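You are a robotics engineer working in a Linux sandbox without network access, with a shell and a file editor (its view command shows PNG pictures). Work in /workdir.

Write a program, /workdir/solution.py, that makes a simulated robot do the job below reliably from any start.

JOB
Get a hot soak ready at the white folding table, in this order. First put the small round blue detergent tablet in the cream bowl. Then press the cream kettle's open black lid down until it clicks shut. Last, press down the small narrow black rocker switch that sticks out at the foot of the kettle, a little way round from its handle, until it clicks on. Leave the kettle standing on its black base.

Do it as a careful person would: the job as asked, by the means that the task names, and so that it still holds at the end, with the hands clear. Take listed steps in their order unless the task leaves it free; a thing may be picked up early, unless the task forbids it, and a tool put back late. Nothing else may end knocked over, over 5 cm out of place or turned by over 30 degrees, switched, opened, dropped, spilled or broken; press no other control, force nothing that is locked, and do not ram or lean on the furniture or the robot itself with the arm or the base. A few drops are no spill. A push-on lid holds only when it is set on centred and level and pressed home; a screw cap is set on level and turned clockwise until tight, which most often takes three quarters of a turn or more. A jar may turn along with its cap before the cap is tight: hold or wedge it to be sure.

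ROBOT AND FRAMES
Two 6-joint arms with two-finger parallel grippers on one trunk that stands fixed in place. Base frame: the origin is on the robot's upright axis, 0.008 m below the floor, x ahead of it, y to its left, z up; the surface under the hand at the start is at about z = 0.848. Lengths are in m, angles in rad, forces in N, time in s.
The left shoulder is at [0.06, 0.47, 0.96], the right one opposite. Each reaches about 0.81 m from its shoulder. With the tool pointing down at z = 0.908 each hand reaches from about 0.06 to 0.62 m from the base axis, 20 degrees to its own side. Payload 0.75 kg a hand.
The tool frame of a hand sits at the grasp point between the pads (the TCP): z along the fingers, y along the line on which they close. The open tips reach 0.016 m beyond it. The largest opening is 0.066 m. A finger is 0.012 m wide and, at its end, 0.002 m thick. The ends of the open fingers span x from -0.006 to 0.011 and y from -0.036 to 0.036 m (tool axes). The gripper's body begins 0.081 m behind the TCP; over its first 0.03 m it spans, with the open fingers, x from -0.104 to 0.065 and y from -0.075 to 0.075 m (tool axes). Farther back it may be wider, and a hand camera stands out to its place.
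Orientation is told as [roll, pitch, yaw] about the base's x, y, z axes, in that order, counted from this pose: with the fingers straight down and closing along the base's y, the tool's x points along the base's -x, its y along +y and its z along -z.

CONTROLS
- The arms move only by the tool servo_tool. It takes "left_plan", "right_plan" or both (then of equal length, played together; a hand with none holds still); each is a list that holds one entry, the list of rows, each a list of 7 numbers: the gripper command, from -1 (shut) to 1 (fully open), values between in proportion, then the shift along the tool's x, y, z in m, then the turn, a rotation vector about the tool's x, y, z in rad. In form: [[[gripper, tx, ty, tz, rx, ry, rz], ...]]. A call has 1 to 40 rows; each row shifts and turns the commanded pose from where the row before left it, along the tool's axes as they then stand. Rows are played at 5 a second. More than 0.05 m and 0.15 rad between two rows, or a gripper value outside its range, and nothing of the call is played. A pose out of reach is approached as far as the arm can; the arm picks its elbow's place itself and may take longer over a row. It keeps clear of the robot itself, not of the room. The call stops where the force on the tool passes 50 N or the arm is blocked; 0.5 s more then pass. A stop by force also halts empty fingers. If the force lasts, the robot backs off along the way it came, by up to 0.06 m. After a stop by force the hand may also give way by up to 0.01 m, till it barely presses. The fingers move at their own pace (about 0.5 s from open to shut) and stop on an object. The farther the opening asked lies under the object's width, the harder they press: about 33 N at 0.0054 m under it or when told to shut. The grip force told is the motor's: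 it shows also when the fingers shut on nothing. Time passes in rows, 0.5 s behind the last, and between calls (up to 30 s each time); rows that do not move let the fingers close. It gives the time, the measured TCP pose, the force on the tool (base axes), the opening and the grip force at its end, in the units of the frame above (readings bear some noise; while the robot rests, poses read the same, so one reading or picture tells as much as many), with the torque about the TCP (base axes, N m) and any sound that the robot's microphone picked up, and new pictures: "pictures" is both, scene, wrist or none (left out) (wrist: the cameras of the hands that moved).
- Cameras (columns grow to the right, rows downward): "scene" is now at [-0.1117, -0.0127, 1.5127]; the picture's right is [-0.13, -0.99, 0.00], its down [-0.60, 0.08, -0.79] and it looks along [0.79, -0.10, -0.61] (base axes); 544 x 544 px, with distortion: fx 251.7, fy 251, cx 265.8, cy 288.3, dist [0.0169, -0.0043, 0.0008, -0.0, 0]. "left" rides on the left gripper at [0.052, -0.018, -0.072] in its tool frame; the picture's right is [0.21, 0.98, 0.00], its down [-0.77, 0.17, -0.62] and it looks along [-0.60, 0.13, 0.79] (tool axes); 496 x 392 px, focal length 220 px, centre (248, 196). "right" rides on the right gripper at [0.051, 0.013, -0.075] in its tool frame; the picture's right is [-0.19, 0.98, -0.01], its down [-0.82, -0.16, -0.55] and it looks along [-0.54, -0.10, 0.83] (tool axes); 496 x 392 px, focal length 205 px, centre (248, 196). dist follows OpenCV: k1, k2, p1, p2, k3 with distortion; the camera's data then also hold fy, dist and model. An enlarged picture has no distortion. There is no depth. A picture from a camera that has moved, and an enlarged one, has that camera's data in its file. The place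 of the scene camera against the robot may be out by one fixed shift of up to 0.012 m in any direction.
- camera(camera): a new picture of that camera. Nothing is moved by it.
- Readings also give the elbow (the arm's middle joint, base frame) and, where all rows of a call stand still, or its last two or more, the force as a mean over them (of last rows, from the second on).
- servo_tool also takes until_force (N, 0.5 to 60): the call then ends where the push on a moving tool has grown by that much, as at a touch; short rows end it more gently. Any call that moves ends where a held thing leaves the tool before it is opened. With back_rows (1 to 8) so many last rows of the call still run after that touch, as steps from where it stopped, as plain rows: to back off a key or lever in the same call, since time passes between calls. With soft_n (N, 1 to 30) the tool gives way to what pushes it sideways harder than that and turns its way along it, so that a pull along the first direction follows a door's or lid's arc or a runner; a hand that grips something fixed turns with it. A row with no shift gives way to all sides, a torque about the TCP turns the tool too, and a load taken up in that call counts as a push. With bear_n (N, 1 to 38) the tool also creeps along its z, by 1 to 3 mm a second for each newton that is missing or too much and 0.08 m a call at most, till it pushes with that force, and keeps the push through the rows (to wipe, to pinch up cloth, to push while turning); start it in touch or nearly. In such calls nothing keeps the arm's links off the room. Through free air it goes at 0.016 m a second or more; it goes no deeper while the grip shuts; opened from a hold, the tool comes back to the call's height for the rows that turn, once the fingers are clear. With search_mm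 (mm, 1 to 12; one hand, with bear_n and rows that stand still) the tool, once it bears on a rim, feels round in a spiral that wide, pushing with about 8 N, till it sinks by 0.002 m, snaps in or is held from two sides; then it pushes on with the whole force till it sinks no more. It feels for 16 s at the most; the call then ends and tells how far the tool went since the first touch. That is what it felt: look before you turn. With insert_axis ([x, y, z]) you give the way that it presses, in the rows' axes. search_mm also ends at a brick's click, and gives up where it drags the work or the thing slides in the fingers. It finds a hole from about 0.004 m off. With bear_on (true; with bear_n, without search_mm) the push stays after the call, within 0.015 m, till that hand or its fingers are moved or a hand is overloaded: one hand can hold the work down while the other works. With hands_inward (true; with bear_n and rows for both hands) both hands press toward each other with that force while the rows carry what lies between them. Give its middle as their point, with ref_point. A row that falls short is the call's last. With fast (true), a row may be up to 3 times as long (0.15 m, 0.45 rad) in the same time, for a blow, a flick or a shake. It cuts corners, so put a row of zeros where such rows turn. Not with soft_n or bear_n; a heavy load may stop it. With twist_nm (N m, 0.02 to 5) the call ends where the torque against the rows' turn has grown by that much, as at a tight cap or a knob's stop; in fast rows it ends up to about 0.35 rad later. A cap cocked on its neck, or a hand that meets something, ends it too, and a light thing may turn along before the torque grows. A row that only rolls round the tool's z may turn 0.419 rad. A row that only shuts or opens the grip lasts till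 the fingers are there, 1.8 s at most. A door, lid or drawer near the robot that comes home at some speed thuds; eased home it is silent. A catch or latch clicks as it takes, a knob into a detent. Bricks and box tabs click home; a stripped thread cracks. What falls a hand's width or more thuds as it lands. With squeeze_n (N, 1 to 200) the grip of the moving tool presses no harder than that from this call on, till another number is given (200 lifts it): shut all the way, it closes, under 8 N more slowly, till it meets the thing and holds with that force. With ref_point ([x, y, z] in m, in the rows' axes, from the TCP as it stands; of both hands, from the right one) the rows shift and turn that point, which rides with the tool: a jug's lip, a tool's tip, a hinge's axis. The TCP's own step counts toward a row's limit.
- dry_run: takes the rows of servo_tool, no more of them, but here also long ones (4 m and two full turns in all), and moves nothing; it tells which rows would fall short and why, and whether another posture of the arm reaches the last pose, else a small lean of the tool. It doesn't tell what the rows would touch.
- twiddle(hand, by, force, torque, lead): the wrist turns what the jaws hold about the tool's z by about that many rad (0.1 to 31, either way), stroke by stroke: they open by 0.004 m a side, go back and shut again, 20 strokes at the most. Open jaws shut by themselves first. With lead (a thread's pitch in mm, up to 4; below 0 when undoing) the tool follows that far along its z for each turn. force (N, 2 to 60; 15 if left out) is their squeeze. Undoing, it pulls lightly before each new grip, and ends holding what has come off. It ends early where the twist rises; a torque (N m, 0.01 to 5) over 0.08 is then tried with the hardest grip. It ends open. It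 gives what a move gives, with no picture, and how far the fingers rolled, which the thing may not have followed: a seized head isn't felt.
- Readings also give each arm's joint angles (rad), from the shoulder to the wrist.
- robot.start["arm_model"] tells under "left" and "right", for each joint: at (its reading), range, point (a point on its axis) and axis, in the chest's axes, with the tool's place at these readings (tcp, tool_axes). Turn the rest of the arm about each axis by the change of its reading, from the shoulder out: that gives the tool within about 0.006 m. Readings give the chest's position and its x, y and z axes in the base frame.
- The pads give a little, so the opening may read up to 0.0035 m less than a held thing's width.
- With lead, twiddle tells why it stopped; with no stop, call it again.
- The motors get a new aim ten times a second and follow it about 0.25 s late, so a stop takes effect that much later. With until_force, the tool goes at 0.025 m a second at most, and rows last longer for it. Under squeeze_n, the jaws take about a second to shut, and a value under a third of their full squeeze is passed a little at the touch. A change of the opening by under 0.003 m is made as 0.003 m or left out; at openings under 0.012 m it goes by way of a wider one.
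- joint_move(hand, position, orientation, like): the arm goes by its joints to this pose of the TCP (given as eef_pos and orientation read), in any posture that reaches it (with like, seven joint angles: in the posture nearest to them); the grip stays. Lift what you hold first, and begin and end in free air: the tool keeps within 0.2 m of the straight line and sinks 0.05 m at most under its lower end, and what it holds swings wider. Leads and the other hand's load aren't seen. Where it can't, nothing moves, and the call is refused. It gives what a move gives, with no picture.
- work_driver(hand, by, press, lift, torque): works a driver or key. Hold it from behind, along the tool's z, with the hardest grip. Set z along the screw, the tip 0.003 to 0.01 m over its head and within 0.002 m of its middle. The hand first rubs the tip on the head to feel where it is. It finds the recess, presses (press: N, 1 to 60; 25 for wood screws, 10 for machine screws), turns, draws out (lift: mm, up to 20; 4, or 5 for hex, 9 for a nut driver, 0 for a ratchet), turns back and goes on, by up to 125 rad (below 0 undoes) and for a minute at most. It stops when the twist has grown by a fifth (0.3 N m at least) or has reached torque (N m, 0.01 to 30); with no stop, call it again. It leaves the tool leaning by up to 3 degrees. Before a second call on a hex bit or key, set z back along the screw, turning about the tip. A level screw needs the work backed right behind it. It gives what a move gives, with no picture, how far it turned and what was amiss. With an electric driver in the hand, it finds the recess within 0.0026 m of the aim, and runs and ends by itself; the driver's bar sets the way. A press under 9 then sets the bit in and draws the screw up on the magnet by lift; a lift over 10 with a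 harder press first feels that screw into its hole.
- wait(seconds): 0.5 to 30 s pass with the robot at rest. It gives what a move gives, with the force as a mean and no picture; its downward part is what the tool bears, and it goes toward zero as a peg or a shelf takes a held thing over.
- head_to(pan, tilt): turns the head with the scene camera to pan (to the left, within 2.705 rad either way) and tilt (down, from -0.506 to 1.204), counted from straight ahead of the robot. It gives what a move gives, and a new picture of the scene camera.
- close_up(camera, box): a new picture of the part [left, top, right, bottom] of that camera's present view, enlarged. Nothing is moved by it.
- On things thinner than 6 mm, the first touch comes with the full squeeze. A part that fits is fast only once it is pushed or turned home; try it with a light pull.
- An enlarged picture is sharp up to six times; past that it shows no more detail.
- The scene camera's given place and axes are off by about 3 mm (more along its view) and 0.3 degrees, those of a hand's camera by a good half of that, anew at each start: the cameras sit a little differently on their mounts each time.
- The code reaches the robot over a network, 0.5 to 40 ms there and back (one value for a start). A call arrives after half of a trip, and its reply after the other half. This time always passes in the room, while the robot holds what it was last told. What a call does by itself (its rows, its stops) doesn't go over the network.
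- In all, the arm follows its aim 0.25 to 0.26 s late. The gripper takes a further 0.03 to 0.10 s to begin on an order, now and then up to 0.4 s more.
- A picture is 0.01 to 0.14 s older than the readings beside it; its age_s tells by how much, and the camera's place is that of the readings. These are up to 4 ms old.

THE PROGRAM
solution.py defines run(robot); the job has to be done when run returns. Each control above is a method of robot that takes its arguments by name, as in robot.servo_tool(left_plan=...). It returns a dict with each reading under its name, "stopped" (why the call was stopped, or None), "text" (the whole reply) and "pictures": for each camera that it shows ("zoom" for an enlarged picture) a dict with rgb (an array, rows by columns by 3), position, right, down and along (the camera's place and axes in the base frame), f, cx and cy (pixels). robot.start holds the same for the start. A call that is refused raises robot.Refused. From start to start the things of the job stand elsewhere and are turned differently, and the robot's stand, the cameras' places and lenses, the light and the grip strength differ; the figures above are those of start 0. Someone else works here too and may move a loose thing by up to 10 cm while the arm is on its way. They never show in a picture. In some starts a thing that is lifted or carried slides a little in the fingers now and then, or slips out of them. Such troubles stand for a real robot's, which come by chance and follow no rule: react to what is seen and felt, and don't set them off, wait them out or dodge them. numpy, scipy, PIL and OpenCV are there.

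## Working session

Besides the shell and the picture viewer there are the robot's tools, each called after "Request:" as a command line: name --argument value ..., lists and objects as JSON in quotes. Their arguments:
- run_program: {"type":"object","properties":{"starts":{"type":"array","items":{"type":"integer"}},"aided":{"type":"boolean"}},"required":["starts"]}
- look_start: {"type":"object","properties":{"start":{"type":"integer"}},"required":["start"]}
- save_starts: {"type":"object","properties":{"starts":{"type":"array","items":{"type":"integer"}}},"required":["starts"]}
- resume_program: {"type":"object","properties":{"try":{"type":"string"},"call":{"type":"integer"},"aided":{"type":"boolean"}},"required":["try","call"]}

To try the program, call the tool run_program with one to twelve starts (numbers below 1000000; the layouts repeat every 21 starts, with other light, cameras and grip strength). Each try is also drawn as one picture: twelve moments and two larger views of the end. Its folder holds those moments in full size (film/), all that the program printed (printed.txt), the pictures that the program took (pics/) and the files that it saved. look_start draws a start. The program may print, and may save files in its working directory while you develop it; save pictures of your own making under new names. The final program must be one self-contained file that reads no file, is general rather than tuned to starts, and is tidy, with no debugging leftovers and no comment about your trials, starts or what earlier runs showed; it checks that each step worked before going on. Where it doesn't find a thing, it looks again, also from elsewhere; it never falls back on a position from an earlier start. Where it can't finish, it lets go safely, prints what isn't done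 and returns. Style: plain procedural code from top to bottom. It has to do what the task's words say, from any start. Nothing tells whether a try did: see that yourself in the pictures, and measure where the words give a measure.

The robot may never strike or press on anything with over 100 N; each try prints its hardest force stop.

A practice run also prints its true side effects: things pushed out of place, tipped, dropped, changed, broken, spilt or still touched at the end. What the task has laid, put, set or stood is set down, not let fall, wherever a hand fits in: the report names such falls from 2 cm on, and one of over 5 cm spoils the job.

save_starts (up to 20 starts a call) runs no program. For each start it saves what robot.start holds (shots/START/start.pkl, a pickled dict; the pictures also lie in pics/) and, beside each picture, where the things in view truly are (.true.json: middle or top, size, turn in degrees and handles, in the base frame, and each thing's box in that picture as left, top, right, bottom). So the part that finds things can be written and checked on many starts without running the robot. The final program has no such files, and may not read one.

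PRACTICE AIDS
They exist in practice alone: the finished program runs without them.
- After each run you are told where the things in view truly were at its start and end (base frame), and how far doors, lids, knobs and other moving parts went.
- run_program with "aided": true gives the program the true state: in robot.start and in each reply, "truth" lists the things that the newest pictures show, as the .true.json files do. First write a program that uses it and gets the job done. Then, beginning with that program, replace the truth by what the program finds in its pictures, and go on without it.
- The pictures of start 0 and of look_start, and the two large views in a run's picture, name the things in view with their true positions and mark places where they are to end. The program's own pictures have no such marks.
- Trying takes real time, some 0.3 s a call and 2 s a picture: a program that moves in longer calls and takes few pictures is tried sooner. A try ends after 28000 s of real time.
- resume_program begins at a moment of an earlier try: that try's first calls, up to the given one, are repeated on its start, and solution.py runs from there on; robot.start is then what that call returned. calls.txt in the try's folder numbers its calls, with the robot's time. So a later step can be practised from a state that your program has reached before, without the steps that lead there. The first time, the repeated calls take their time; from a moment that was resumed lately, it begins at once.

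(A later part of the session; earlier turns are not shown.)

View /workdir/dev/m.png

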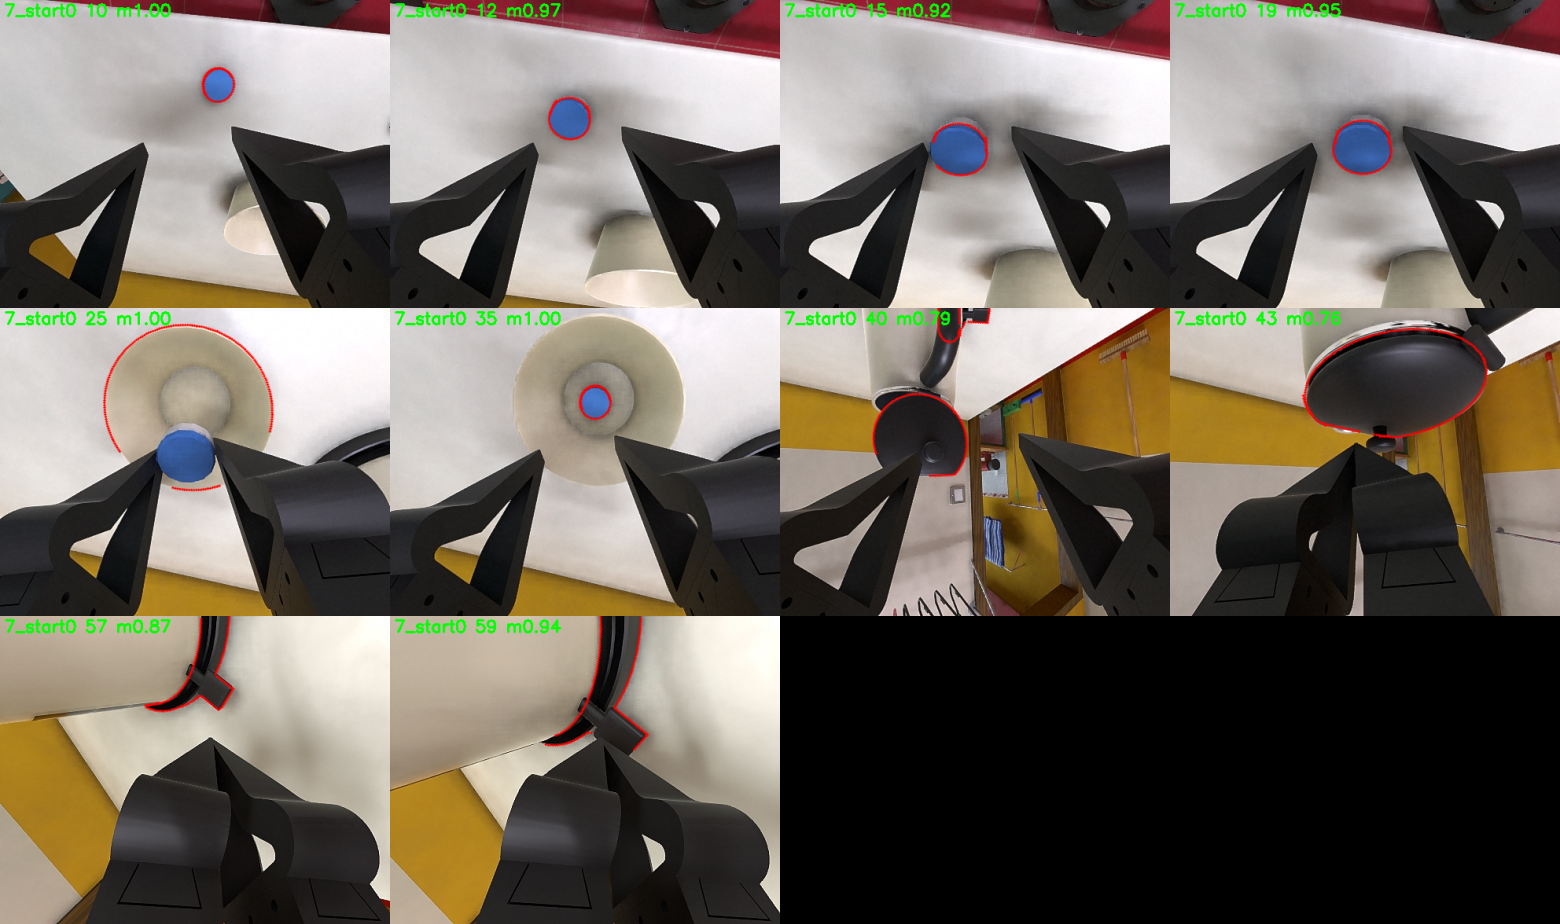

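```bash
cd /workdir && wc dev/main.py && cat dev/main.py
```

```text
  868  4813 39669 dev/main.py
"""Get a hot soak ready: tablet into the bowl, kettle lid shut, kettle switched on.

Things are found by fitting simple solid models to their outlines: first in the scene camera,
then in the camera of the working hand, which tells where they are from the real fingertips.
A thing is a dict of its "parts" (convex point sets, each with a tone of 1 or 0), the "colour"
that tone 1 stands for, and its "place": x, y, z of its foot, yaw, scale and stretch in height.
"""
import cv2
import numpy as np
from scipy.ndimage import map_coordinates
from scipy.optimize import least_squares
from scipy.spatial import cKDTree
from scipy.spatial.transform import Rotation

UP = np.array([0.0, 0.0, 1.0])
FINGERS_DOWN = np.diag([-1.0, 1.0, -1.0])
SHOULDER = {"left": np.array([0.06, 0.47, 0.96]), "right": np.array([0.06, -0.47, 0.96])}
REST_FROM_SHOULDER = np.array([0.24, 0.0, 0.2])
WRIST_REACH = 0.596
WRIST_TO_TCP = 0.2
FINGERTIP = np.array([0.0025, 0.0, 0.016])
FULL_OPENING = 0.066
GRIP_FORCE = 14

WORK_AREA = ((0.15, 0.95), (-0.85, 0.85))
ROUGH_TABLE_HEIGHT = 0.84
HEAD_POSES = ((-0.15, 0.7), (-0.5, 0.75), (0.3, 0.7))

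TABLET_RADIUS, TABLET_HEIGHT, TABLET_BLUE = 0.017, 0.017, 0.0085
BOWL_RADIUS, BOWL_FOOT, BOWL_HEIGHT, BOWL_FLOOR = 0.07, 0.044, 0.076, 0.004

# The kettle's own frame: origin under its axis, x away from the handle.
LID_HINGE = np.array([-0.062, 0.0, 0.218])
LID_OPEN = np.radians(82)
SWITCH_BEARING = np.radians(120)
SWITCH_TOP = np.array([0.113 * np.cos(SWITCH_BEARING), 0.113 * np.sin(SWITCH_BEARING), 0.043])


# ---------------------------------------------------------------- shapes

def turn(axes, angles):
    return Rotation.from_euler(axes, angles).as_matrix()


def ring(radius, height, count=48):
    angles = np.linspace(0, 2 * np.pi, count, endpoint=False)
    return np.c_[radius * np.cos(angles), radius * np.sin(angles), np.full(count, height)]


def cone(low_radius, low, high_radius, high, levels=2):
    steps = np.linspace([low_radius, low], [high_radius, high], levels)
    return np.vstack([ring(radius, height) for radius, height in steps])


def block(xs, ys, zs):
    return np.array([[x, y, z] for x in xs for y in ys for z in zs])


def placed(points, place):
    size = place[4] * np.array([1.0, 1.0, place[5]])
    return (points * size) @ turn("z", place[3]).T + place[:3]


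def tablet_parts(tipped):
    """The white and the blue layer, lying blue side up (0), on edge (pi / 2) or over (pi)."""
    half = TABLET_HEIGHT / 2
    white = cone(TABLET_RADIUS, -half, TABLET_RADIUS, half - TABLET_BLUE) @ turn("x", tipped).T
    blue = cone(TABLET_RADIUS, half - TABLET_BLUE, TABLET_RADIUS, half) @ turn("x", tipped).T
    foot = min(white[:, 2].min(), blue[:, 2].min()) * UP
    return [(white - foot, 0), (blue - foot, 1)]


def bowl_parts():
    return [(cone(BOWL_FOOT, 0, BOWL_RADIUS, BOWL_HEIGHT), 1)]


def kettle_parts(lid_angle):
    """Base, body, lid, the grip of the handle and the switch."""
    lid = cone(0.06, 0, 0.03, 0.008)
    lid[:, 0] = np.minimum(lid[:, 0], 0.044) + 0.0605
    ball = 0.011 * np.vstack([ring(np.cos(a), np.sin(a), 12) for a in np.linspace(-1.3, 1.3, 6)])
    handle = np.vstack([ball + [-0.127, 0, 0.085], ball + [-0.1225, 0, 0.175]])
    switch = block((0.09, 0.1267), (-0.0105, 0.0105), (0.035, 0.0427))
    return [(cone(0.091, 0, 0.091, 0.0234), 1), (cone(0.0794, 0.0328, 0.061, 0.215), 0),
            (lid @ turn("y", -lid_angle).T + LID_HINGE, 1), (handle, 1),
            (switch @ turn("z", SWITCH_BEARING).T, 1)]


def finger_shapes(opening):
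    finger = np.vstack([block((-0.005, 0.011), (-0.002, 0.005), (0.018,)),
                        block((-0.024, 0.027), (-0.002, 0.017), (-0.036,)),
                        block((-0.022, 0.023), (-0.002, 0.021), (-0.055,))])
    return [(finger + [0, opening / 2, 0]) * [1, side, 1] for side in (1, -1)]


# ---------------------------------------------------------------- pictures

def project(view, points):
    offset = points - view["position"]
    depth = np.maximum(offset @ view["along"], 0.005)
    x, y = offset @ view["right"] / depth, offset @ view["down"] / depth
    k1, k2, p1, p2, k3 = view.get("dist", np.zeros(5))
    r2 = np.minimum(x * x + y * y, 4.0)
    radial = 1 + r2 * (k1 + r2 * (k2 + r2 * k3))
    u = x * radial + 2 * p1 * x * y + p2 * (r2 + 2 * x * x)
    v = y * radial + 2 * p2 * x * y + p1 * (r2 + 2 * y * y)
    return np.stack([view["cx"] + view["f"] * u, view["cy"] + view.get("fy", view["f"]) * v], -1) - 0.5


def on_level(view, pixels, height):
    """Where the rays through these pixels meet a level plane."""
    lens = np.array([[view["f"], 0, view["cx"]], [0, view.get("fy", view["f"]), view["cy"]], [0, 0, 1]])
    flat = cv2.undistortPoints(np.reshape(pixels, (-1, 1, 2)) + 0.5, lens, view.get("dist"))[:, 0]
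    rays = flat @ [view["right"], view["down"]] + view["along"]
    return view["position"] + rays * (height - view["position"][2]) / np.minimum(rays[:, 2:], -0.01)


def sample(image, pixels):
    return map_coordinates(image, [pixels[..., 1], pixels[..., 0]], order=1, cval=np.nan)


def fill(image, pixels, value):
    hull = cv2.convexHull(np.clip(pixels, -2000, 2000).astype(np.float32))
    cv2.fillConvexPoly(image, np.round(hull * 8).astype(np.int32), value, shift=3)


def grown(mask, pixels):
    return cv2.dilate(mask.astype(np.uint8), np.ones((2 * pixels + 1,) * 2, np.uint8)) > 0


def analysed(picture):
    """The picture with maps of its colours, judged against the white of the table."""
    rgb = cv2.GaussianBlur(picture["rgb"].astype(np.float32), (0, 0), 0.8) + 6
    paleness = rgb.min(2)
    rgb /= np.median(rgb[paleness >= np.percentile(paleness, 80)], axis=0)
    red, green, blue = np.log(rgb).transpose(2, 0, 1)
    light = rgb.max(2)
    yellow = (red + green) / 2 - blue
    pale = (light > 0.45) & (np.abs(yellow - 0.1) < 0.3) & (np.abs(red - green) < 0.2)
    blueness = np.minimum(blue - red, 3 * (blue - green))
    return dict(picture, light=light, pale=pale,
                black=np.clip((0.6 - light) / 0.33, 0, 1),
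                blue=np.clip((blueness - 0.15) / 0.45, 0, 1) * np.clip((light - 0.3) / 0.1, 0, 1),
                cream=np.where(grown(~pale, 2), np.nan, cv2.GaussianBlur(yellow, (0, 0), 0.8) / 0.08))


def scene_view(job):
    return analysed(job["robot"].camera(camera="scene")["pictures"]["scene"])


def scene_close_up(job, view, centre, radius):
    size = np.array(view["light"].shape[::-1])
    half = max(int(radius * view["f"] / ((centre - view["position"]) @ view["along"])), size[0] // 12)
    middle = np.clip(project(view, centre), half, size - half).astype(int)
    box = np.r_[middle - half, middle + half].tolist()
    return analysed(job["robot"].close_up(camera="scene", box=box)["pictures"]["zoom"])


def hand_view(job, hand):
    view = analysed(job["robot"].camera(camera=hand)["pictures"][hand])
    view["tcp"], axes = read_pose(job, hand)
    view["fingers"] = [project(view, finger @ axes.T + view["tcp"])
                       for finger in finger_shapes(job["reading"][hand + "_width"])]
    return view


# ---------------------------------------------------------------- fitting models to pictures

def model_pixels(view, points, fit):
    """Pixels of a model's points. A fit is a place and the unread turn of the hand about its TCP."""
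    pivot = view.get("tcp", view["position"])
    return project(view, (placed(points, fit) - pivot) @ Rotation.from_rotvec(fit[6:]).as_matrix() + pivot)


def drawing(view, parts, fit):
    """The tones that the model would show; unknown behind the fingers."""
    image = np.zeros_like(view["light"])
    distances = [np.linalg.norm(placed(points.mean(0), fit) - view["position"]) for points, _ in parts]
    for index in np.argsort(distances)[::-1]:
        points, tone = parts[index]
        fill(image, model_pixels(view, points, fit), tone)
    for finger in view.get("fingers", []):
        fill(image, finger, np.nan)
    return image


def visible_edges(view, parts, fit):
    """Model points along the edges that show, with their normals in the picture toward tone 0."""
    points, normals = [], []
    for corners, _ in parts:
        pixels = model_pixels(view, corners, fit)
        loop = cv2.convexHull(pixels.astype(np.float32), returnPoints=False).ravel()
        loop = np.append(loop, loop[0])
        sides = np.diff(pixels[loop], axis=0)
        lengths = np.linalg.norm(sides, axis=1) + 1e-9
        along = np.interp(np.arange(0, lengths.sum() - 1, 3), np.r_[0, lengths.cumsum()], range(len(loop)))
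        side, share = along.astype(int), along[:, None] % 1
        points.append(corners[loop[side]] * (1 - share) + corners[loop[side + 1]] * share)
        normals.append(sides[side, ::-1] * [1, -1] / lengths[side, None])
    points, normals = np.vstack(points), np.vstack(normals)
    pixels, image = model_pixels(view, points, fit), drawing(view, parts, fit)
    step = sample(image, pixels - 2 * normals) - sample(image, pixels + 2 * normals)
    shown = np.abs(step) > 0.9
    return points[shown], normals[shown] * np.sign(step[shown, None])


def edge_strength(tones, pixels, normals, width):
    return np.nan_to_num(sample(tones, pixels - width * normals) - sample(tones, pixels + width * normals))


def misfit(change, view, guess, spread, points, targets, normals, slack):
    """Residuals of a fit, in which stray edges count for little, and of its way from the guess."""
    gaps = ((model_pixels(view, points, guess + change * spread) - targets) * normals).sum(1)
    return np.r_[0.5 * slack * np.sign(gaps) * np.sqrt(np.log1p((gaps / slack) ** 2)), change]


def fitted(view, thing, spread, search):
    """The thing moved onto its outline, which is looked for within so many pixels.

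    spread tells how unsure each number of its place is; "match" is the share of the outline found.
    """
    tones, parts = view[thing["colour"]], thing["parts"]
    guess = np.r_[thing["place"], 0, 0, 0]
    spread = np.r_[spread, [0.05 if "tcp" in view else 0] * 3]
    change = np.zeros(9)
    for stage, reach in enumerate((search, 10, 7, 5, 3, 3)):
        fit = guess + change * spread
        points, normals = visible_edges(view, parts, fit)
        if len(points) < 12:
            return dict(thing, match=0.0, fit=guess)
        pixels = model_pixels(view, points, fit)
        if stage == 0:
            shifts = np.mgrid[-reach:reach + 1:2, -reach:reach + 1:2].reshape(2, -1).T
            strength = edge_strength(tones, pixels + shifts[:, None], normals, 4)
            targets = pixels + shifts[np.clip(strength, -1, 1).sum(1).argmax()]
            found = np.ones(len(points), bool)
        else:
            offsets = np.arange(-reach, reach + 0.1, 0.25)[:, None]
            probes = pixels + offsets[:, None] * normals
            strength = sum(edge_strength(tones, probes, normals, width) for width in (1, 2)) / 2
            targets = pixels + offsets[(strength * (1 - 0.2 * (offsets / reach) ** 2)).argmax(0)] * normals
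            found = strength.max(0) > 0.2
        change = least_squares(misfit, change, max_nfev=12, args=(
            view, guess, spread, points[found], targets[found], normals[found], reach / 3)).x
    fit = guess + change * spread
    gaps = ((model_pixels(view, points, fit) - targets) * normals).sum(1)
    return dict(thing, place=fit[:6], fit=fit, match=np.mean(found & (np.abs(gaps) < 2)))


def overlap(view, thing, fit):
    """How well the model's tones cover those of the picture around it, from 0 to 1."""
    image = drawing(view, thing["parts"], fit)
    near = grown(image == 1, 25) & ~np.isnan(image)
    tones = view[thing["colour"]][near]
    return np.minimum(image[near], tones).sum() / max(np.maximum(image[near], tones).sum(), 1)


# ---------------------------------------------------------------- finding the things

def best_spot(view, tones, table, inside, outside):
    """The spot of the table where points inside a round thing best stand out from points outside.

    The x of these points runs away from the camera.
    """
    spots = block(np.arange(*WORK_AREA[0], 0.01), np.arange(*WORK_AREA[1], 0.01), [table])
    away = spots - view["position"]
    facing = turn("z", np.arctan2(away[:, 1:2], away[:, :1])).transpose(0, 2, 1)
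    inner = sample(tones, project(view, inside @ facing + spots[:, None]))
    outer = sample(tones, project(view, outside @ facing + spots[:, None]))
    level = np.nansum(outer, axis=1) / np.maximum(np.isfinite(outer).sum(1), 1)
    contrast = np.nan_to_num(np.clip(inner - level[:, None], -1, 1)).mean(1)
    on_table = sample(view["pale"].astype(np.float32), project(view, outside @ facing + spots[:, None]))
    return spots[np.argmax(contrast * np.nan_to_num(on_table).mean(1))]


def find_kettle(job, view):
    front = ring(1, 0, 16)[5:12]
    black = np.vstack([0.088 * front + 0.018 * UP, ring(0.025, 0.218, 4)])
    bright = np.vstack([0.115 * front, 0.072 * front + 0.1 * UP])
    spot = best_spot(view, view["black"], job["table"], black, bright)
    close = scene_close_up(job, view, spot + 0.15 * UP, 0.22)
    kettle = dict(parts=kettle_parts(0)[:2], colour="black", place=np.r_[spot, 0, 1, 1])
    kettle = fitted(close, kettle, [0.03, 0.03, 0, 0, 0.1, 0], 30)
    kettle["parts"] = kettle_parts(0)
    yaws = np.radians(np.arange(-180, 180, 4))
    scores = [overlap(close, kettle, kettle["fit"] + yaw * np.eye(9)[3]) for yaw in yaws]
    kettle["place"][3] = yaws[np.argmax(scores)]
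    options = [fitted(close, dict(kettle, lid=angle, parts=kettle_parts(angle)), [0.02, 0.02, 0, 0.1, 0.05, 0.02], 4)
               for angle in (0, LID_OPEN / 3, LID_OPEN * 2 / 3, LID_OPEN)]
    kettle = max(options, key=lambda option: option["match"])
    return kettle if kettle["match"] > 0.5 else None


def find_bowl(job, view):
    cream = view["cream"].copy()
    fill(cream, project(view, placed(cone(0.1, 0, 0.07, 0.22), job["kettle"]["place"])), np.nan)
    inside = np.vstack([ring(0.05, BOWL_HEIGHT, 12), ring(0.03, 0.045, 6), ring(0.03, 0.015, 6)])
    outside = np.vstack([np.roll(ring(0.1, BOWL_HEIGHT, 16), 4, axis=0)[:9], ring(0.08, 0, 16)[5:12]])
    spot = best_spot(view, cream, job["table"], inside, outside)
    close = scene_close_up(job, view, spot + 0.04 * UP, 0.22)
    bowl = dict(parts=bowl_parts(), colour="cream", place=np.r_[spot, 0, 1, 1])
    bowl = fitted(close, bowl, [0.03, 0.03, 0, 0, 0.08, 0.06], 30)
    return bowl if bowl["match"] > 0.4 else None


def blue_spot(view, table):
    """Where the blue patch on pale ground lies that is most like a tablet in size."""
    count, labels, stats, centres = cv2.connectedComponentsWithStats((view["blue"] > 0.4).astype(np.uint8))
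    best, best_score = None, 0.0
    for label in range(1, count):
        spot = on_level(view, centres[label], table + 0.012)[0]
        ray = spot - view["position"]
        full_area = np.pi * (TABLET_RADIUS * view["f"]) ** 2 * np.linalg.norm(ray) / (ray @ view["along"]) ** 3
< truncated lines 316-531 >
...]) @ FINGERS_DOWN


def play(job, hand, poses, step=0.03, **options):
    """Lead the hand's command through these poses. Tells whether it ran without a stop."""
    grip = 2 * job["opening"][hand] / FULL_OPENING - 1
    rows, last = [], job["command"][hand]
    for pose in poses:
        swing = Rotation.from_matrix(last[1].T @ pose[1]).as_rotvec()
        count = int(max(np.linalg.norm(pose[0] - last[0]) / step, np.linalg.norm(swing) / 0.12)) + 1
        for index in range(count):
            shift = blend(last, pose, index / count)[1].T @ (pose[0] - last[0])
            rows.append(np.r_[grip, shift / count, swing / count].tolist())
        last = pose
    for first in range(0, len(rows), 40):
        job["reading"] = job["robot"].servo_tool(**{hand + "_plan": [rows[first:first + 40]]}, **options)
        job["clicked"] |= "click" in str(job["reading"].get("heard"))
        if job["reading"]["stopped"]:
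            job["command"][hand] = read_pose(job, hand)
            return False
    job["command"][hand] = last
    return True


def set_opening(job, hand, opening):
    job["opening"][hand] = min(opening, FULL_OPENING)
    play(job, hand, [job["command"][hand]] * 2, squeeze_n=GRIP_FORCE)


def move(job, hand, position, axes, within=0.008, step=0.015):
    """Go straight to a pose, then make up what the soft joints leave. Tells whether it ran freely."""
    for _ in range(5):
        command = job["command"][hand][0] + position - read_pose(job, hand)[0]
        if not play(job, hand, [(command, axes)], step):
            return False
        missing = position - read_pose(job, hand)[0]
        if np.linalg.norm(missing[:2]) < within and abs(missing[2]) < 1.5 * within:
            break
        if np.linalg.norm(command + missing - position) > 0.06:
            return False
    return True


def travel(job, hand, position, axes, step=0.03):
    """Go to a pose by the shortest of a few ways that keeps the hand clear of the things."""
    start, end, tree = read_pose(job, hand), (position, axes), obstacles(job)
    middle, middle_axes = blend(start, end, 0.5)
    home = SHOULDER[hand] + REST_FROM_SHOULDER
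    best, best_score = None, -np.inf
    for via in (middle, middle + 0.06 * UP, 0.7 * middle + 0.3 * home, 0.4 * middle + 0.6 * home, home):
        pose = raised(hand, via, middle_axes, 0)
        gap = min(clearance(job, tree, hand, *blend(pose, far, share), job["opening"][hand])
                  for far in (start, end) for share in np.linspace(0, 0.9, 8))
        score = min(gap, 0.04) - 0.1 * np.linalg.norm(via - middle)
        if score > best_score:
            best, best_score = pose, score
    sag = max(job["command"][hand][0][2] - start[0][2], 0) * UP
    if not play(job, hand, [(best[0] + sag, best[1]), end], step):
        return False
    return np.linalg.norm(position - read_pose(job, hand)[0]) < 0.01 or move(job, hand, position, axes)


def lift(job, hand, height):
    """Go straight up until the TCP is at least this high."""
    position, axes = read_pose(job, hand)[0], job["command"][hand][1]
    return position[2] > height or move(job, hand, *raised(hand, position, axes, height - position[2]))


def rest(job, hand):
    home = SHOULDER[hand] + REST_FROM_SHOULDER
    if np.linalg.norm(home - read_pose(job, hand)[0]) > 0.03:
        lift(job, hand, job["table"] + 0.12)
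        travel(job, hand, home, FINGERS_DOWN)


def press_down(job, hand, lowest, give):
    """Sink in small steps toward the lowest point until something clicks or holds the hand back.

    The soft arm presses the harder the farther it trails its command, so give limits the force.
    """
    trailing = 0.0
    job["clicked"] = False
    while trailing < give and not job["clicked"]:
        position = read_pose(job, hand)[0]
        if position[2] < lowest[2]:
            break
        step = 0.003 + 0.1 * trailing
        steer = np.clip(0.5 * (lowest - position)[:2], -0.001, 0.001) * (trailing < 0.003)
        command, axes = job["command"][hand]
        if not play(job, hand, [(command + np.r_[steer, -step], axes)]):
            break
        trailing = max(trailing + step - (position[2] - read_pose(job, hand)[0][2]), 0.0)


# ---------------------------------------------------------------- the tablet

def holding(job, hand):
    return job["opening"][hand] == 0 and job["reading"][hand + "_width"] > 0.008


def in_bowl(tablet, bowl):
    return np.linalg.norm(tablet["place"][:2] - bowl["place"][:2]) < BOWL_FOOT * bowl["place"][4]


def carrying_height(job):
    return job["table"] + BOWL_HEIGHT * job["bowl"]["place"][4:].prod() + 0.05


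def learn_table(job, from_scene, from_hand):
    """Take the table's height and the scene camera's offset from two sightings of one thing."""
    offset = from_hand["place"][:2] - rescaled(job, from_scene, from_hand["place"][2])["place"][:2]
    job["table"] = from_hand["place"][2]
    if np.linalg.norm(offset) < 0.035:
        job["scene_offset"] = offset


def pick_tablet(job, hand):
    """Home in on the tablet and grip it. Gives its points in the tool's axes, or None."""
    tablet = for_hand(job, job["tablet"])
    opening = 2 * TABLET_RADIUS * tablet["place"][4] + 0.024
    job["opening"][hand] = min(opening, FULL_OPENING)
    heights = [carrying_height(job) - job["table"] - 0.01, 0.04, 0.0]
    stage = 0
    for _ in range(10):
        if stage == 0:
            axes = grasp_axes(job, hand, tablet, opening)
            lift(job, hand, carrying_height(job))
            arrived = travel(job, hand, *raised(hand, grasp_point(tablet, axes), axes, heights[0]))
        else:
            arrived = move(job, hand, *raised(hand, grasp_point(tablet, axes), axes, heights[stage]), within=0.002)
        seen = sight_tablet(job, hand, tablet) if arrived else None
        if seen is None:
            return None
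        shift = np.linalg.norm(seen["place"][:2] - tablet["place"][:2])
        tablet = seen
        if stage < 2:
            learn_table(job, job["tablet"], seen)
            tablet["place"][4] = for_hand(job, job["tablet"])["place"][4]
        stage = stage + 1 if shift < (0.035, 0.015, 0.004)[stage] else stage if shift < 0.012 else 0
        if stage == 3:
            set_opening(job, hand, 0)
            position, axes = job["picked_at"] = read_pose(job, hand)
            points = placed(np.vstack([points for points, _ in tablet["parts"]]), tablet["place"])
            return (points - position) @ axes if holding(job, hand) else None
    return None


def set_down(job, hand, position, axes):
    """Lower the held tablet until it rests at about this pose, let go and draw the hand up."""
    if move(job, hand, *raised(hand, position, axes, 0.014), within=0.004) and holding(job, hand):
        press_down(job, hand, position - 0.012 * UP, 0.005)
    set_opening(job, hand, job["reading"][hand + "_width"] + 0.014)
    lift(job, hand, carrying_height(job))


def place_tablet(job, hand, held):
    """Carry the tablet to the bowl and set it down inside. Tells whether it is then seen there."""
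    for _ in range(4):
        bowl = for_hand(job, job["bowl"])
        offset, axes = release_pose(job, hand, bowl, held, job["reading"][hand + "_width"] + 0.014)
        rise = carrying_height(job) - bowl["place"][2] - offset[2]
        above = raised(hand, bowl["place"][:3] + offset, axes, rise)
        if not (lift(job, hand, carrying_height(job)) and travel(job, hand, *above, step=0.02) and holding(job, hand)):
            return False
        again = find_bowl(job, scene_view(job))
        if again is not None and np.linalg.norm(for_hand(job, again)["place"][:2] - bowl["place"][:2]) > 0.01:
            job["bowl"] = again
            continue
        seen = sight(job, hand, bowl)
        if seen is None and again is None:
            look_for(job, "bowl", find_bowl)
            continue
        bowl = seen or bowl
        set_down(job, hand, bowl["place"][:3] + offset, axes)
        tablet = sight_tablet(job, hand, for_hand(job, job["tablet"]))
        return tablet is not None and in_bowl(tablet, bowl)
    return False


def put_tablet_in_bowl(job):
    for _ in range(6):
        look_for(job, "kettle", find_kettle)
        bowl = look_for(job, "bowl", find_bowl)
        tablet = look_for(job, "tablet", find_tablet)
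        if in_bowl(tablet, bowl):
            return
        job["clutter"] = find_clutter(job, scene_view(job))
        hand = nearest_hand(tablet["place"][:3], bowl["place"][:3])
        held = pick_tablet(job, hand)
        done = held is not None and place_tablet(job, hand, held)
        let_go(job, hand)
        if done:
            return
    raise RuntimeError("the tablet could not be brought into the bowl")


def let_go(job, hand):
    """Put back what the hand still holds, and take the hand away."""
    if holding(job, hand) and "picked_at" in job:
        position, axes = job["picked_at"]
        lift(job, hand, carrying_height(job))
        travel(job, hand, *raised(hand, position, axes, carrying_height(job) - position[2]))
        set_down(job, hand, position, axes)
    rest(job, hand)


# ---------------------------------------------------------------- the kettle

def lid_point(kettle, side, angle, gap):
    """A point so far off the lid's top, beside its knob, with the lid open by this angle."""
    return placed(turn("y", -angle) @ [0.072, 0.029 * side, 0.009 + gap] + LID_HINGE, kettle["place"])


def press_lid(job):
    """Swing the lid down with the shut fingers and press it home. Tells whether it clicked."""
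    kettle = for_hand(job, job["kettle"])
    hand = nearest_hand(kettle["place"][:3])
    side = 1 if hand == "left" else -1
    angles = np.linspace(max(kettle["lid"], 0.5), 0.5, 7)
    spot = lid_point(kettle, side, 0, 0)
    arc = [lid_point(kettle, side, angle, 0) for angle in angles]
    axes = reaching_axes(hand, arc + [spot + 0.04 * UP], bearing(hand, spot), np.radians(35))
    if axes is None:
        raise RuntimeError("the lid is out of reach")
    tip = axes @ FINGERTIP
    job["opening"][hand] = FULL_OPENING
    if not travel(job, hand, lid_point(kettle, side, angles[0], 0.1) - tip, axes):
        return False
    seen = sight(job, hand, kettle)
    if seen is None:
        again = find_kettle(job, scene_view(job))
        if again is None or np.linalg.norm(again["place"][:2] - job["kettle"]["place"][:2]) > 0.015:
            return False
    kettle = seen or kettle
    set_opening(job, hand, 0)
    job["clicked"] = False
    way = [lid_point(kettle, side, angles[0], 0.03)] + [lid_point(kettle, side, angle, 0) for angle in angles]
    if play(job, hand, [(point - tip, axes) for point in way], step=0.008):
        latched = job["clicked"]
        kettle = sight(job, hand, dict(kettle, parts=kettle_parts(0))) or kettle
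        move(job, hand, lid_point(kettle, side, 0, 0.015) - tip, axes, within=0.005)
        latched |= job["clicked"]
        press_down(job, hand, lid_point(kettle, side, 0, -0.035) - tip, 0.008 if latched else 0.08)
        job["clicked"] |= latched
    move(job, hand, lid_point(kettle, side, LID_OPEN, 0.06) - tip, axes)
    return job["clicked"]


def shut_lid(job):
    clicked = False
    look_for(job, "kettle", find_kettle)
    for _ in range(4):
        clicked |= press_lid(job)
        for hand in SHOULDER:
            rest(job, hand)
        if look_for(job, "kettle", find_kettle)["lid"] > 0:
            clicked = False
        if clicked:
            return
    raise RuntimeError("the lid did not click shut")


def press_switch(job):
    """Home in on the switch and press it down. Tells whether it clicked."""
    kettle = for_hand(job, job["kettle"])
    spot = placed(SWITCH_TOP, kettle["place"])
    hand = nearest_hand(spot + 5 * (spot - kettle["place"][:3]))
    axes = reaching_axes(hand, [spot + 0.04 * UP], bearing(hand, spot), np.radians(35))
    if axes is None:
        raise RuntimeError("the switch is out of reach")
    # Rolled on its side, the hand keeps off the kettle and sees the switch against the table.
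    axes = axes @ turn("z", -np.pi / 2 if hand == "left" else np.pi / 2)
    tip = axes @ FINGERTIP
    standoff = 0.04 * UP - 0.05 * axes[:, 2] - tip
    job["clicked"] = False
    set_opening(job, hand, 0)
    if not travel(job, hand, spot + standoff, axes):
        return False
    for attempt in range(4):
        kettle = sight(job, hand, kettle)
        if kettle is None:
            break
        shift = np.linalg.norm(placed(SWITCH_TOP, kettle["place"]) - spot)
        spot = placed(SWITCH_TOP, kettle["place"])
        if attempt > 0 and shift < 0.006:
            move(job, hand, spot + 0.01 * UP - tip, axes, within=0.003)
            if not job["clicked"]:
                press_down(job, hand, spot - 0.022 * UP - tip, 0.03)
            break
        move(job, hand, spot + 0.025 * UP - tip, axes, within=0.003)
    move(job, hand, spot + standoff, axes)
    return job["clicked"]


def lamp_lit(job):
    """Whether the lamp in the switch shines: a bright spot with black all round it."""
    spot = placed(SWITCH_TOP - 0.01 * UP, job["kettle"]["place"])
    close = scene_close_up(job, scene_view(job), spot, 0.1)
    count, labels, stats, centres = cv2.connectedComponentsWithStats((close["light"] > 0.8).astype(np.uint8))
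    pixel = np.linalg.norm(spot - close["position"]) / close["f"]
    widths = np.sqrt(stats[1:, cv2.CC_STAT_AREA]) * pixel
    distances = np.linalg.norm(centres[1:] - project(close, spot), axis=1) * pixel
    return bool(np.any((widths > 0.0015) & (widths < 0.01) & (distances < 0.01)))


def switch_on(job):
    for _ in range(4):
        press_switch(job)
        for hand in SHOULDER:
            rest(job, hand)
        look_for(job, "kettle", find_kettle)
        if lamp_lit(job):
            return
    raise RuntimeError("the switch did not come on")


# ---------------------------------------------------------------- the job

def run(robot):
    job = dict(robot=robot, reading=robot.start, clicked=False, table=ROUGH_TABLE_HEIGHT,
               scene_offset=np.zeros(2), clutter=np.zeros((0, 3)), command={}, opening={}, lens={})
    for hand in SHOULDER:
        position, axes = job["command"][hand] = read_pose(job, hand)
        job["opening"][hand] = FULL_OPENING
        job["lens"][hand] = (robot.start["pictures"][hand]["position"] - position) @ axes
    steps = [("put the tablet in the bowl", put_tablet_in_bowl),
             ("shut the kettle's lid", shut_lid),
             ("switch the kettle on", switch_on)]
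    try:
        for hand in SHOULDER:
            rest(job, hand)
        pan, tilt = HEAD_POSES[0]
        job["eye"] = robot.head_to(pan=pan, tilt=tilt)["pictures"]["scene"]["position"]
        while steps:
            steps[0][1](job)
            print("Done:", steps.pop(0)[0])
    except (RuntimeError, robot.Refused) as reason:
        print(f"Stopped: {reason}. Not done:", "; ".join(name for name, _ in steps))
        for hand in SHOULDER:
            let_go(job, hand)
```

```bash
cd /workdir && cat dev/wrap.py dev/build.sh; ls dev runs
```

```text
# ================= development wrapper =================
import pickle as _pk, time as _tm, traceback as _tb
np.set_printoptions(precision=4, suppress=True, linewidth=200)
_LOG, _FITS, _ST = [], [], {"n": 0}
def _truth():
    return {a['name'] + ('_top' if 'top' in a else ''): a for a in _ST.get('truth') or []}
class _Proxy:
    def __init__(s, r): s._r = r; s.start = r.start; s.Refused = r.Refused; _ST['truth'] = r.start.get('truth')
    def __getattr__(s, name):
        f = getattr(s._r, name)
        def g(**k):
            r = f(**k); _ST['n'] += 1
            if r.get('truth'): _ST['truth'] = r['truth']
            for p in r['pictures'].values(): p['n'] = _ST['n']
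            if r.get('heard') and name != 'servo_tool': print('   HEARD', name, r['heard'])
            return r
        return g
def _wrap(name, after):
    f = globals()[name]
    def g(*a, **k):
        r = f(*a, **k); after(r, *a, **k); return r
    globals()[name] = g
def _after_play(ok, job, hand, poses, *a, **k):
    r = job['reading']; p, R = read_pose(job, hand); T = _truth(); s = ''
    who = '<'.join(f.name for f in _tb.extract_stack()[::-1] if f.name not in ('g', '_after_play'))[:28]
    if 'detergent tablet' in T and np.linalg.norm(T['detergent tablet']['centre'] - p) < 0.06:
        s += f" tab-tcp {np.round((T['detergent tablet']['centre'] - p) * 1000)} foot {T['detergent tablet']['foot_top_z'][0]} tilt {T['detergent tablet']['tilt']}"
    s += ' ' + str([T[n]['now'] for n in ('kettle lid', 'kettle switch') if n in T])
    print(f"  {_ST['n']:3d} {r['time']:5.1f} {hand[0]} {who:28s} {p} err {np.round((p - poses[-1][0]) * 1000)} lean {np.degrees(np.arccos(-R[2,2])):.0f} fz {r[hand+'_contact_force'][2]} w {r[hand+'_width']}{s}", *[f'{k.upper()}:{r[k]}' for k in ('heard', 'stopped') if r.get(k)])
_wrap('play', _after_play)
def _after_fit(r, view, thing, spread, search):
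    _FITS.append(dict(view={k: v for k, v in view.items() if k not in ('light', 'pale', 'black', 'blue', 'cream')}, thing=dict(thing, place=thing['place'].copy()), spread=spread, search=search, result=dict(r, fit=r['fit'].copy()), truth=_truth(), who=[f.name for f in _tb.extract_stack()]))
_wrap('fitted', _after_fit)
def _show(name):
    def after(r, *a, **k):
        if r is None: print(f"{_ST['n']} {name}: None", f"last match {_FITS[-1]['result']['match']:.2f}" if _FITS else ''); return
        T = _truth(); e = ''
        key = {'blue': 'detergent tablet', 'cream': 'starch bowl'}.get(r['colour'])
        if key in T: e = f"ERR {np.round((r['place'][:3] - np.r_[T[key]['centre'][:2], T[key]['foot_top_z'][0]]) * 1000)} size {T[key]['size']}"
        if key is None and 'kettle switch' in T and 'kettle lid' in T: e = f"ERR sw {np.round((placed(SWITCH_TOP, r['place']) - T['kettle switch']['handles'][0]) * 1000)} hinge {np.round((placed(LID_HINGE, r['place']) - T['kettle lid']['pivot']) * 1000)}"
        print(f"{_ST['n']} {name} {r['colour']}: {r['place']} turn {np.round(np.degrees(r['fit'][6:]), 1)} match {r['match']:.2f} lid {r.get('lid', 0):.1f} edge {r.get('on_edge')} {e}")
    _wrap(name, after)
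for _n in ('find_kettle', 'find_bowl', 'find_tablet', 'sight', 'sight_tablet'): _show(_n)
for _n in ('lamp_lit', 'press_lid', 'press_switch', 'place_tablet'): _wrap(_n, lambda r, *a, _n=_n, **k: print(_ST['n'], _n, '->', r))
_wrap('release_pose', lambda r, job, hand, bowl, held, opening: print('release_pose', r[0], 'lean', np.degrees(np.arccos(-r[1][2, 2])).round(), 'R', np.linalg.norm((bowl['place'][:3] - SHOULDER[hand])[:2]).round(3), 'gap', round(clearance(job, obstacles(job), hand, bowl['place'][:3] + r[0], r[1], opening), 4)))
_run = run
def run(robot):
    t = _tm.process_time()
    try: _run(_Proxy(robot))
    finally:
        _pk.dump(_FITS, open('fits.pkl', 'wb')); print('cpu', round(_tm.process_time() - t, 1))
#!/bin/sh
# development build: log goes to log.txt so that the run's reply stays short
cd /workdir; cat dev/main.py dev/wrap.py $@ > solution.py
cat >> solution.py <<'X'
import builtins as _b
_logf = open('log.txt', 'w')
def print(*a, **k):
    _b.print(*a, file=_logf, flush=True)
    if str(a[0]).startswith(('Stopped',)): _b.print(*a)
X
dev:
build.sh
cal.py
cal2.py
coarse.py
col.py
grip.py
jt.py
lib0.py
m.png
m1.png
m2.png
main.py
mont.py
ov.py
ov.txt
ov0.png
ov1.png
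ov2.png
ov3.png
ov4.png
ov5.png
ov6.png
showfits.py
sp.png
sp.py
truth.py
vis.py
wrap.py

runs:
003_start3
004_start16
005_start0
006_start0
007_start0
```

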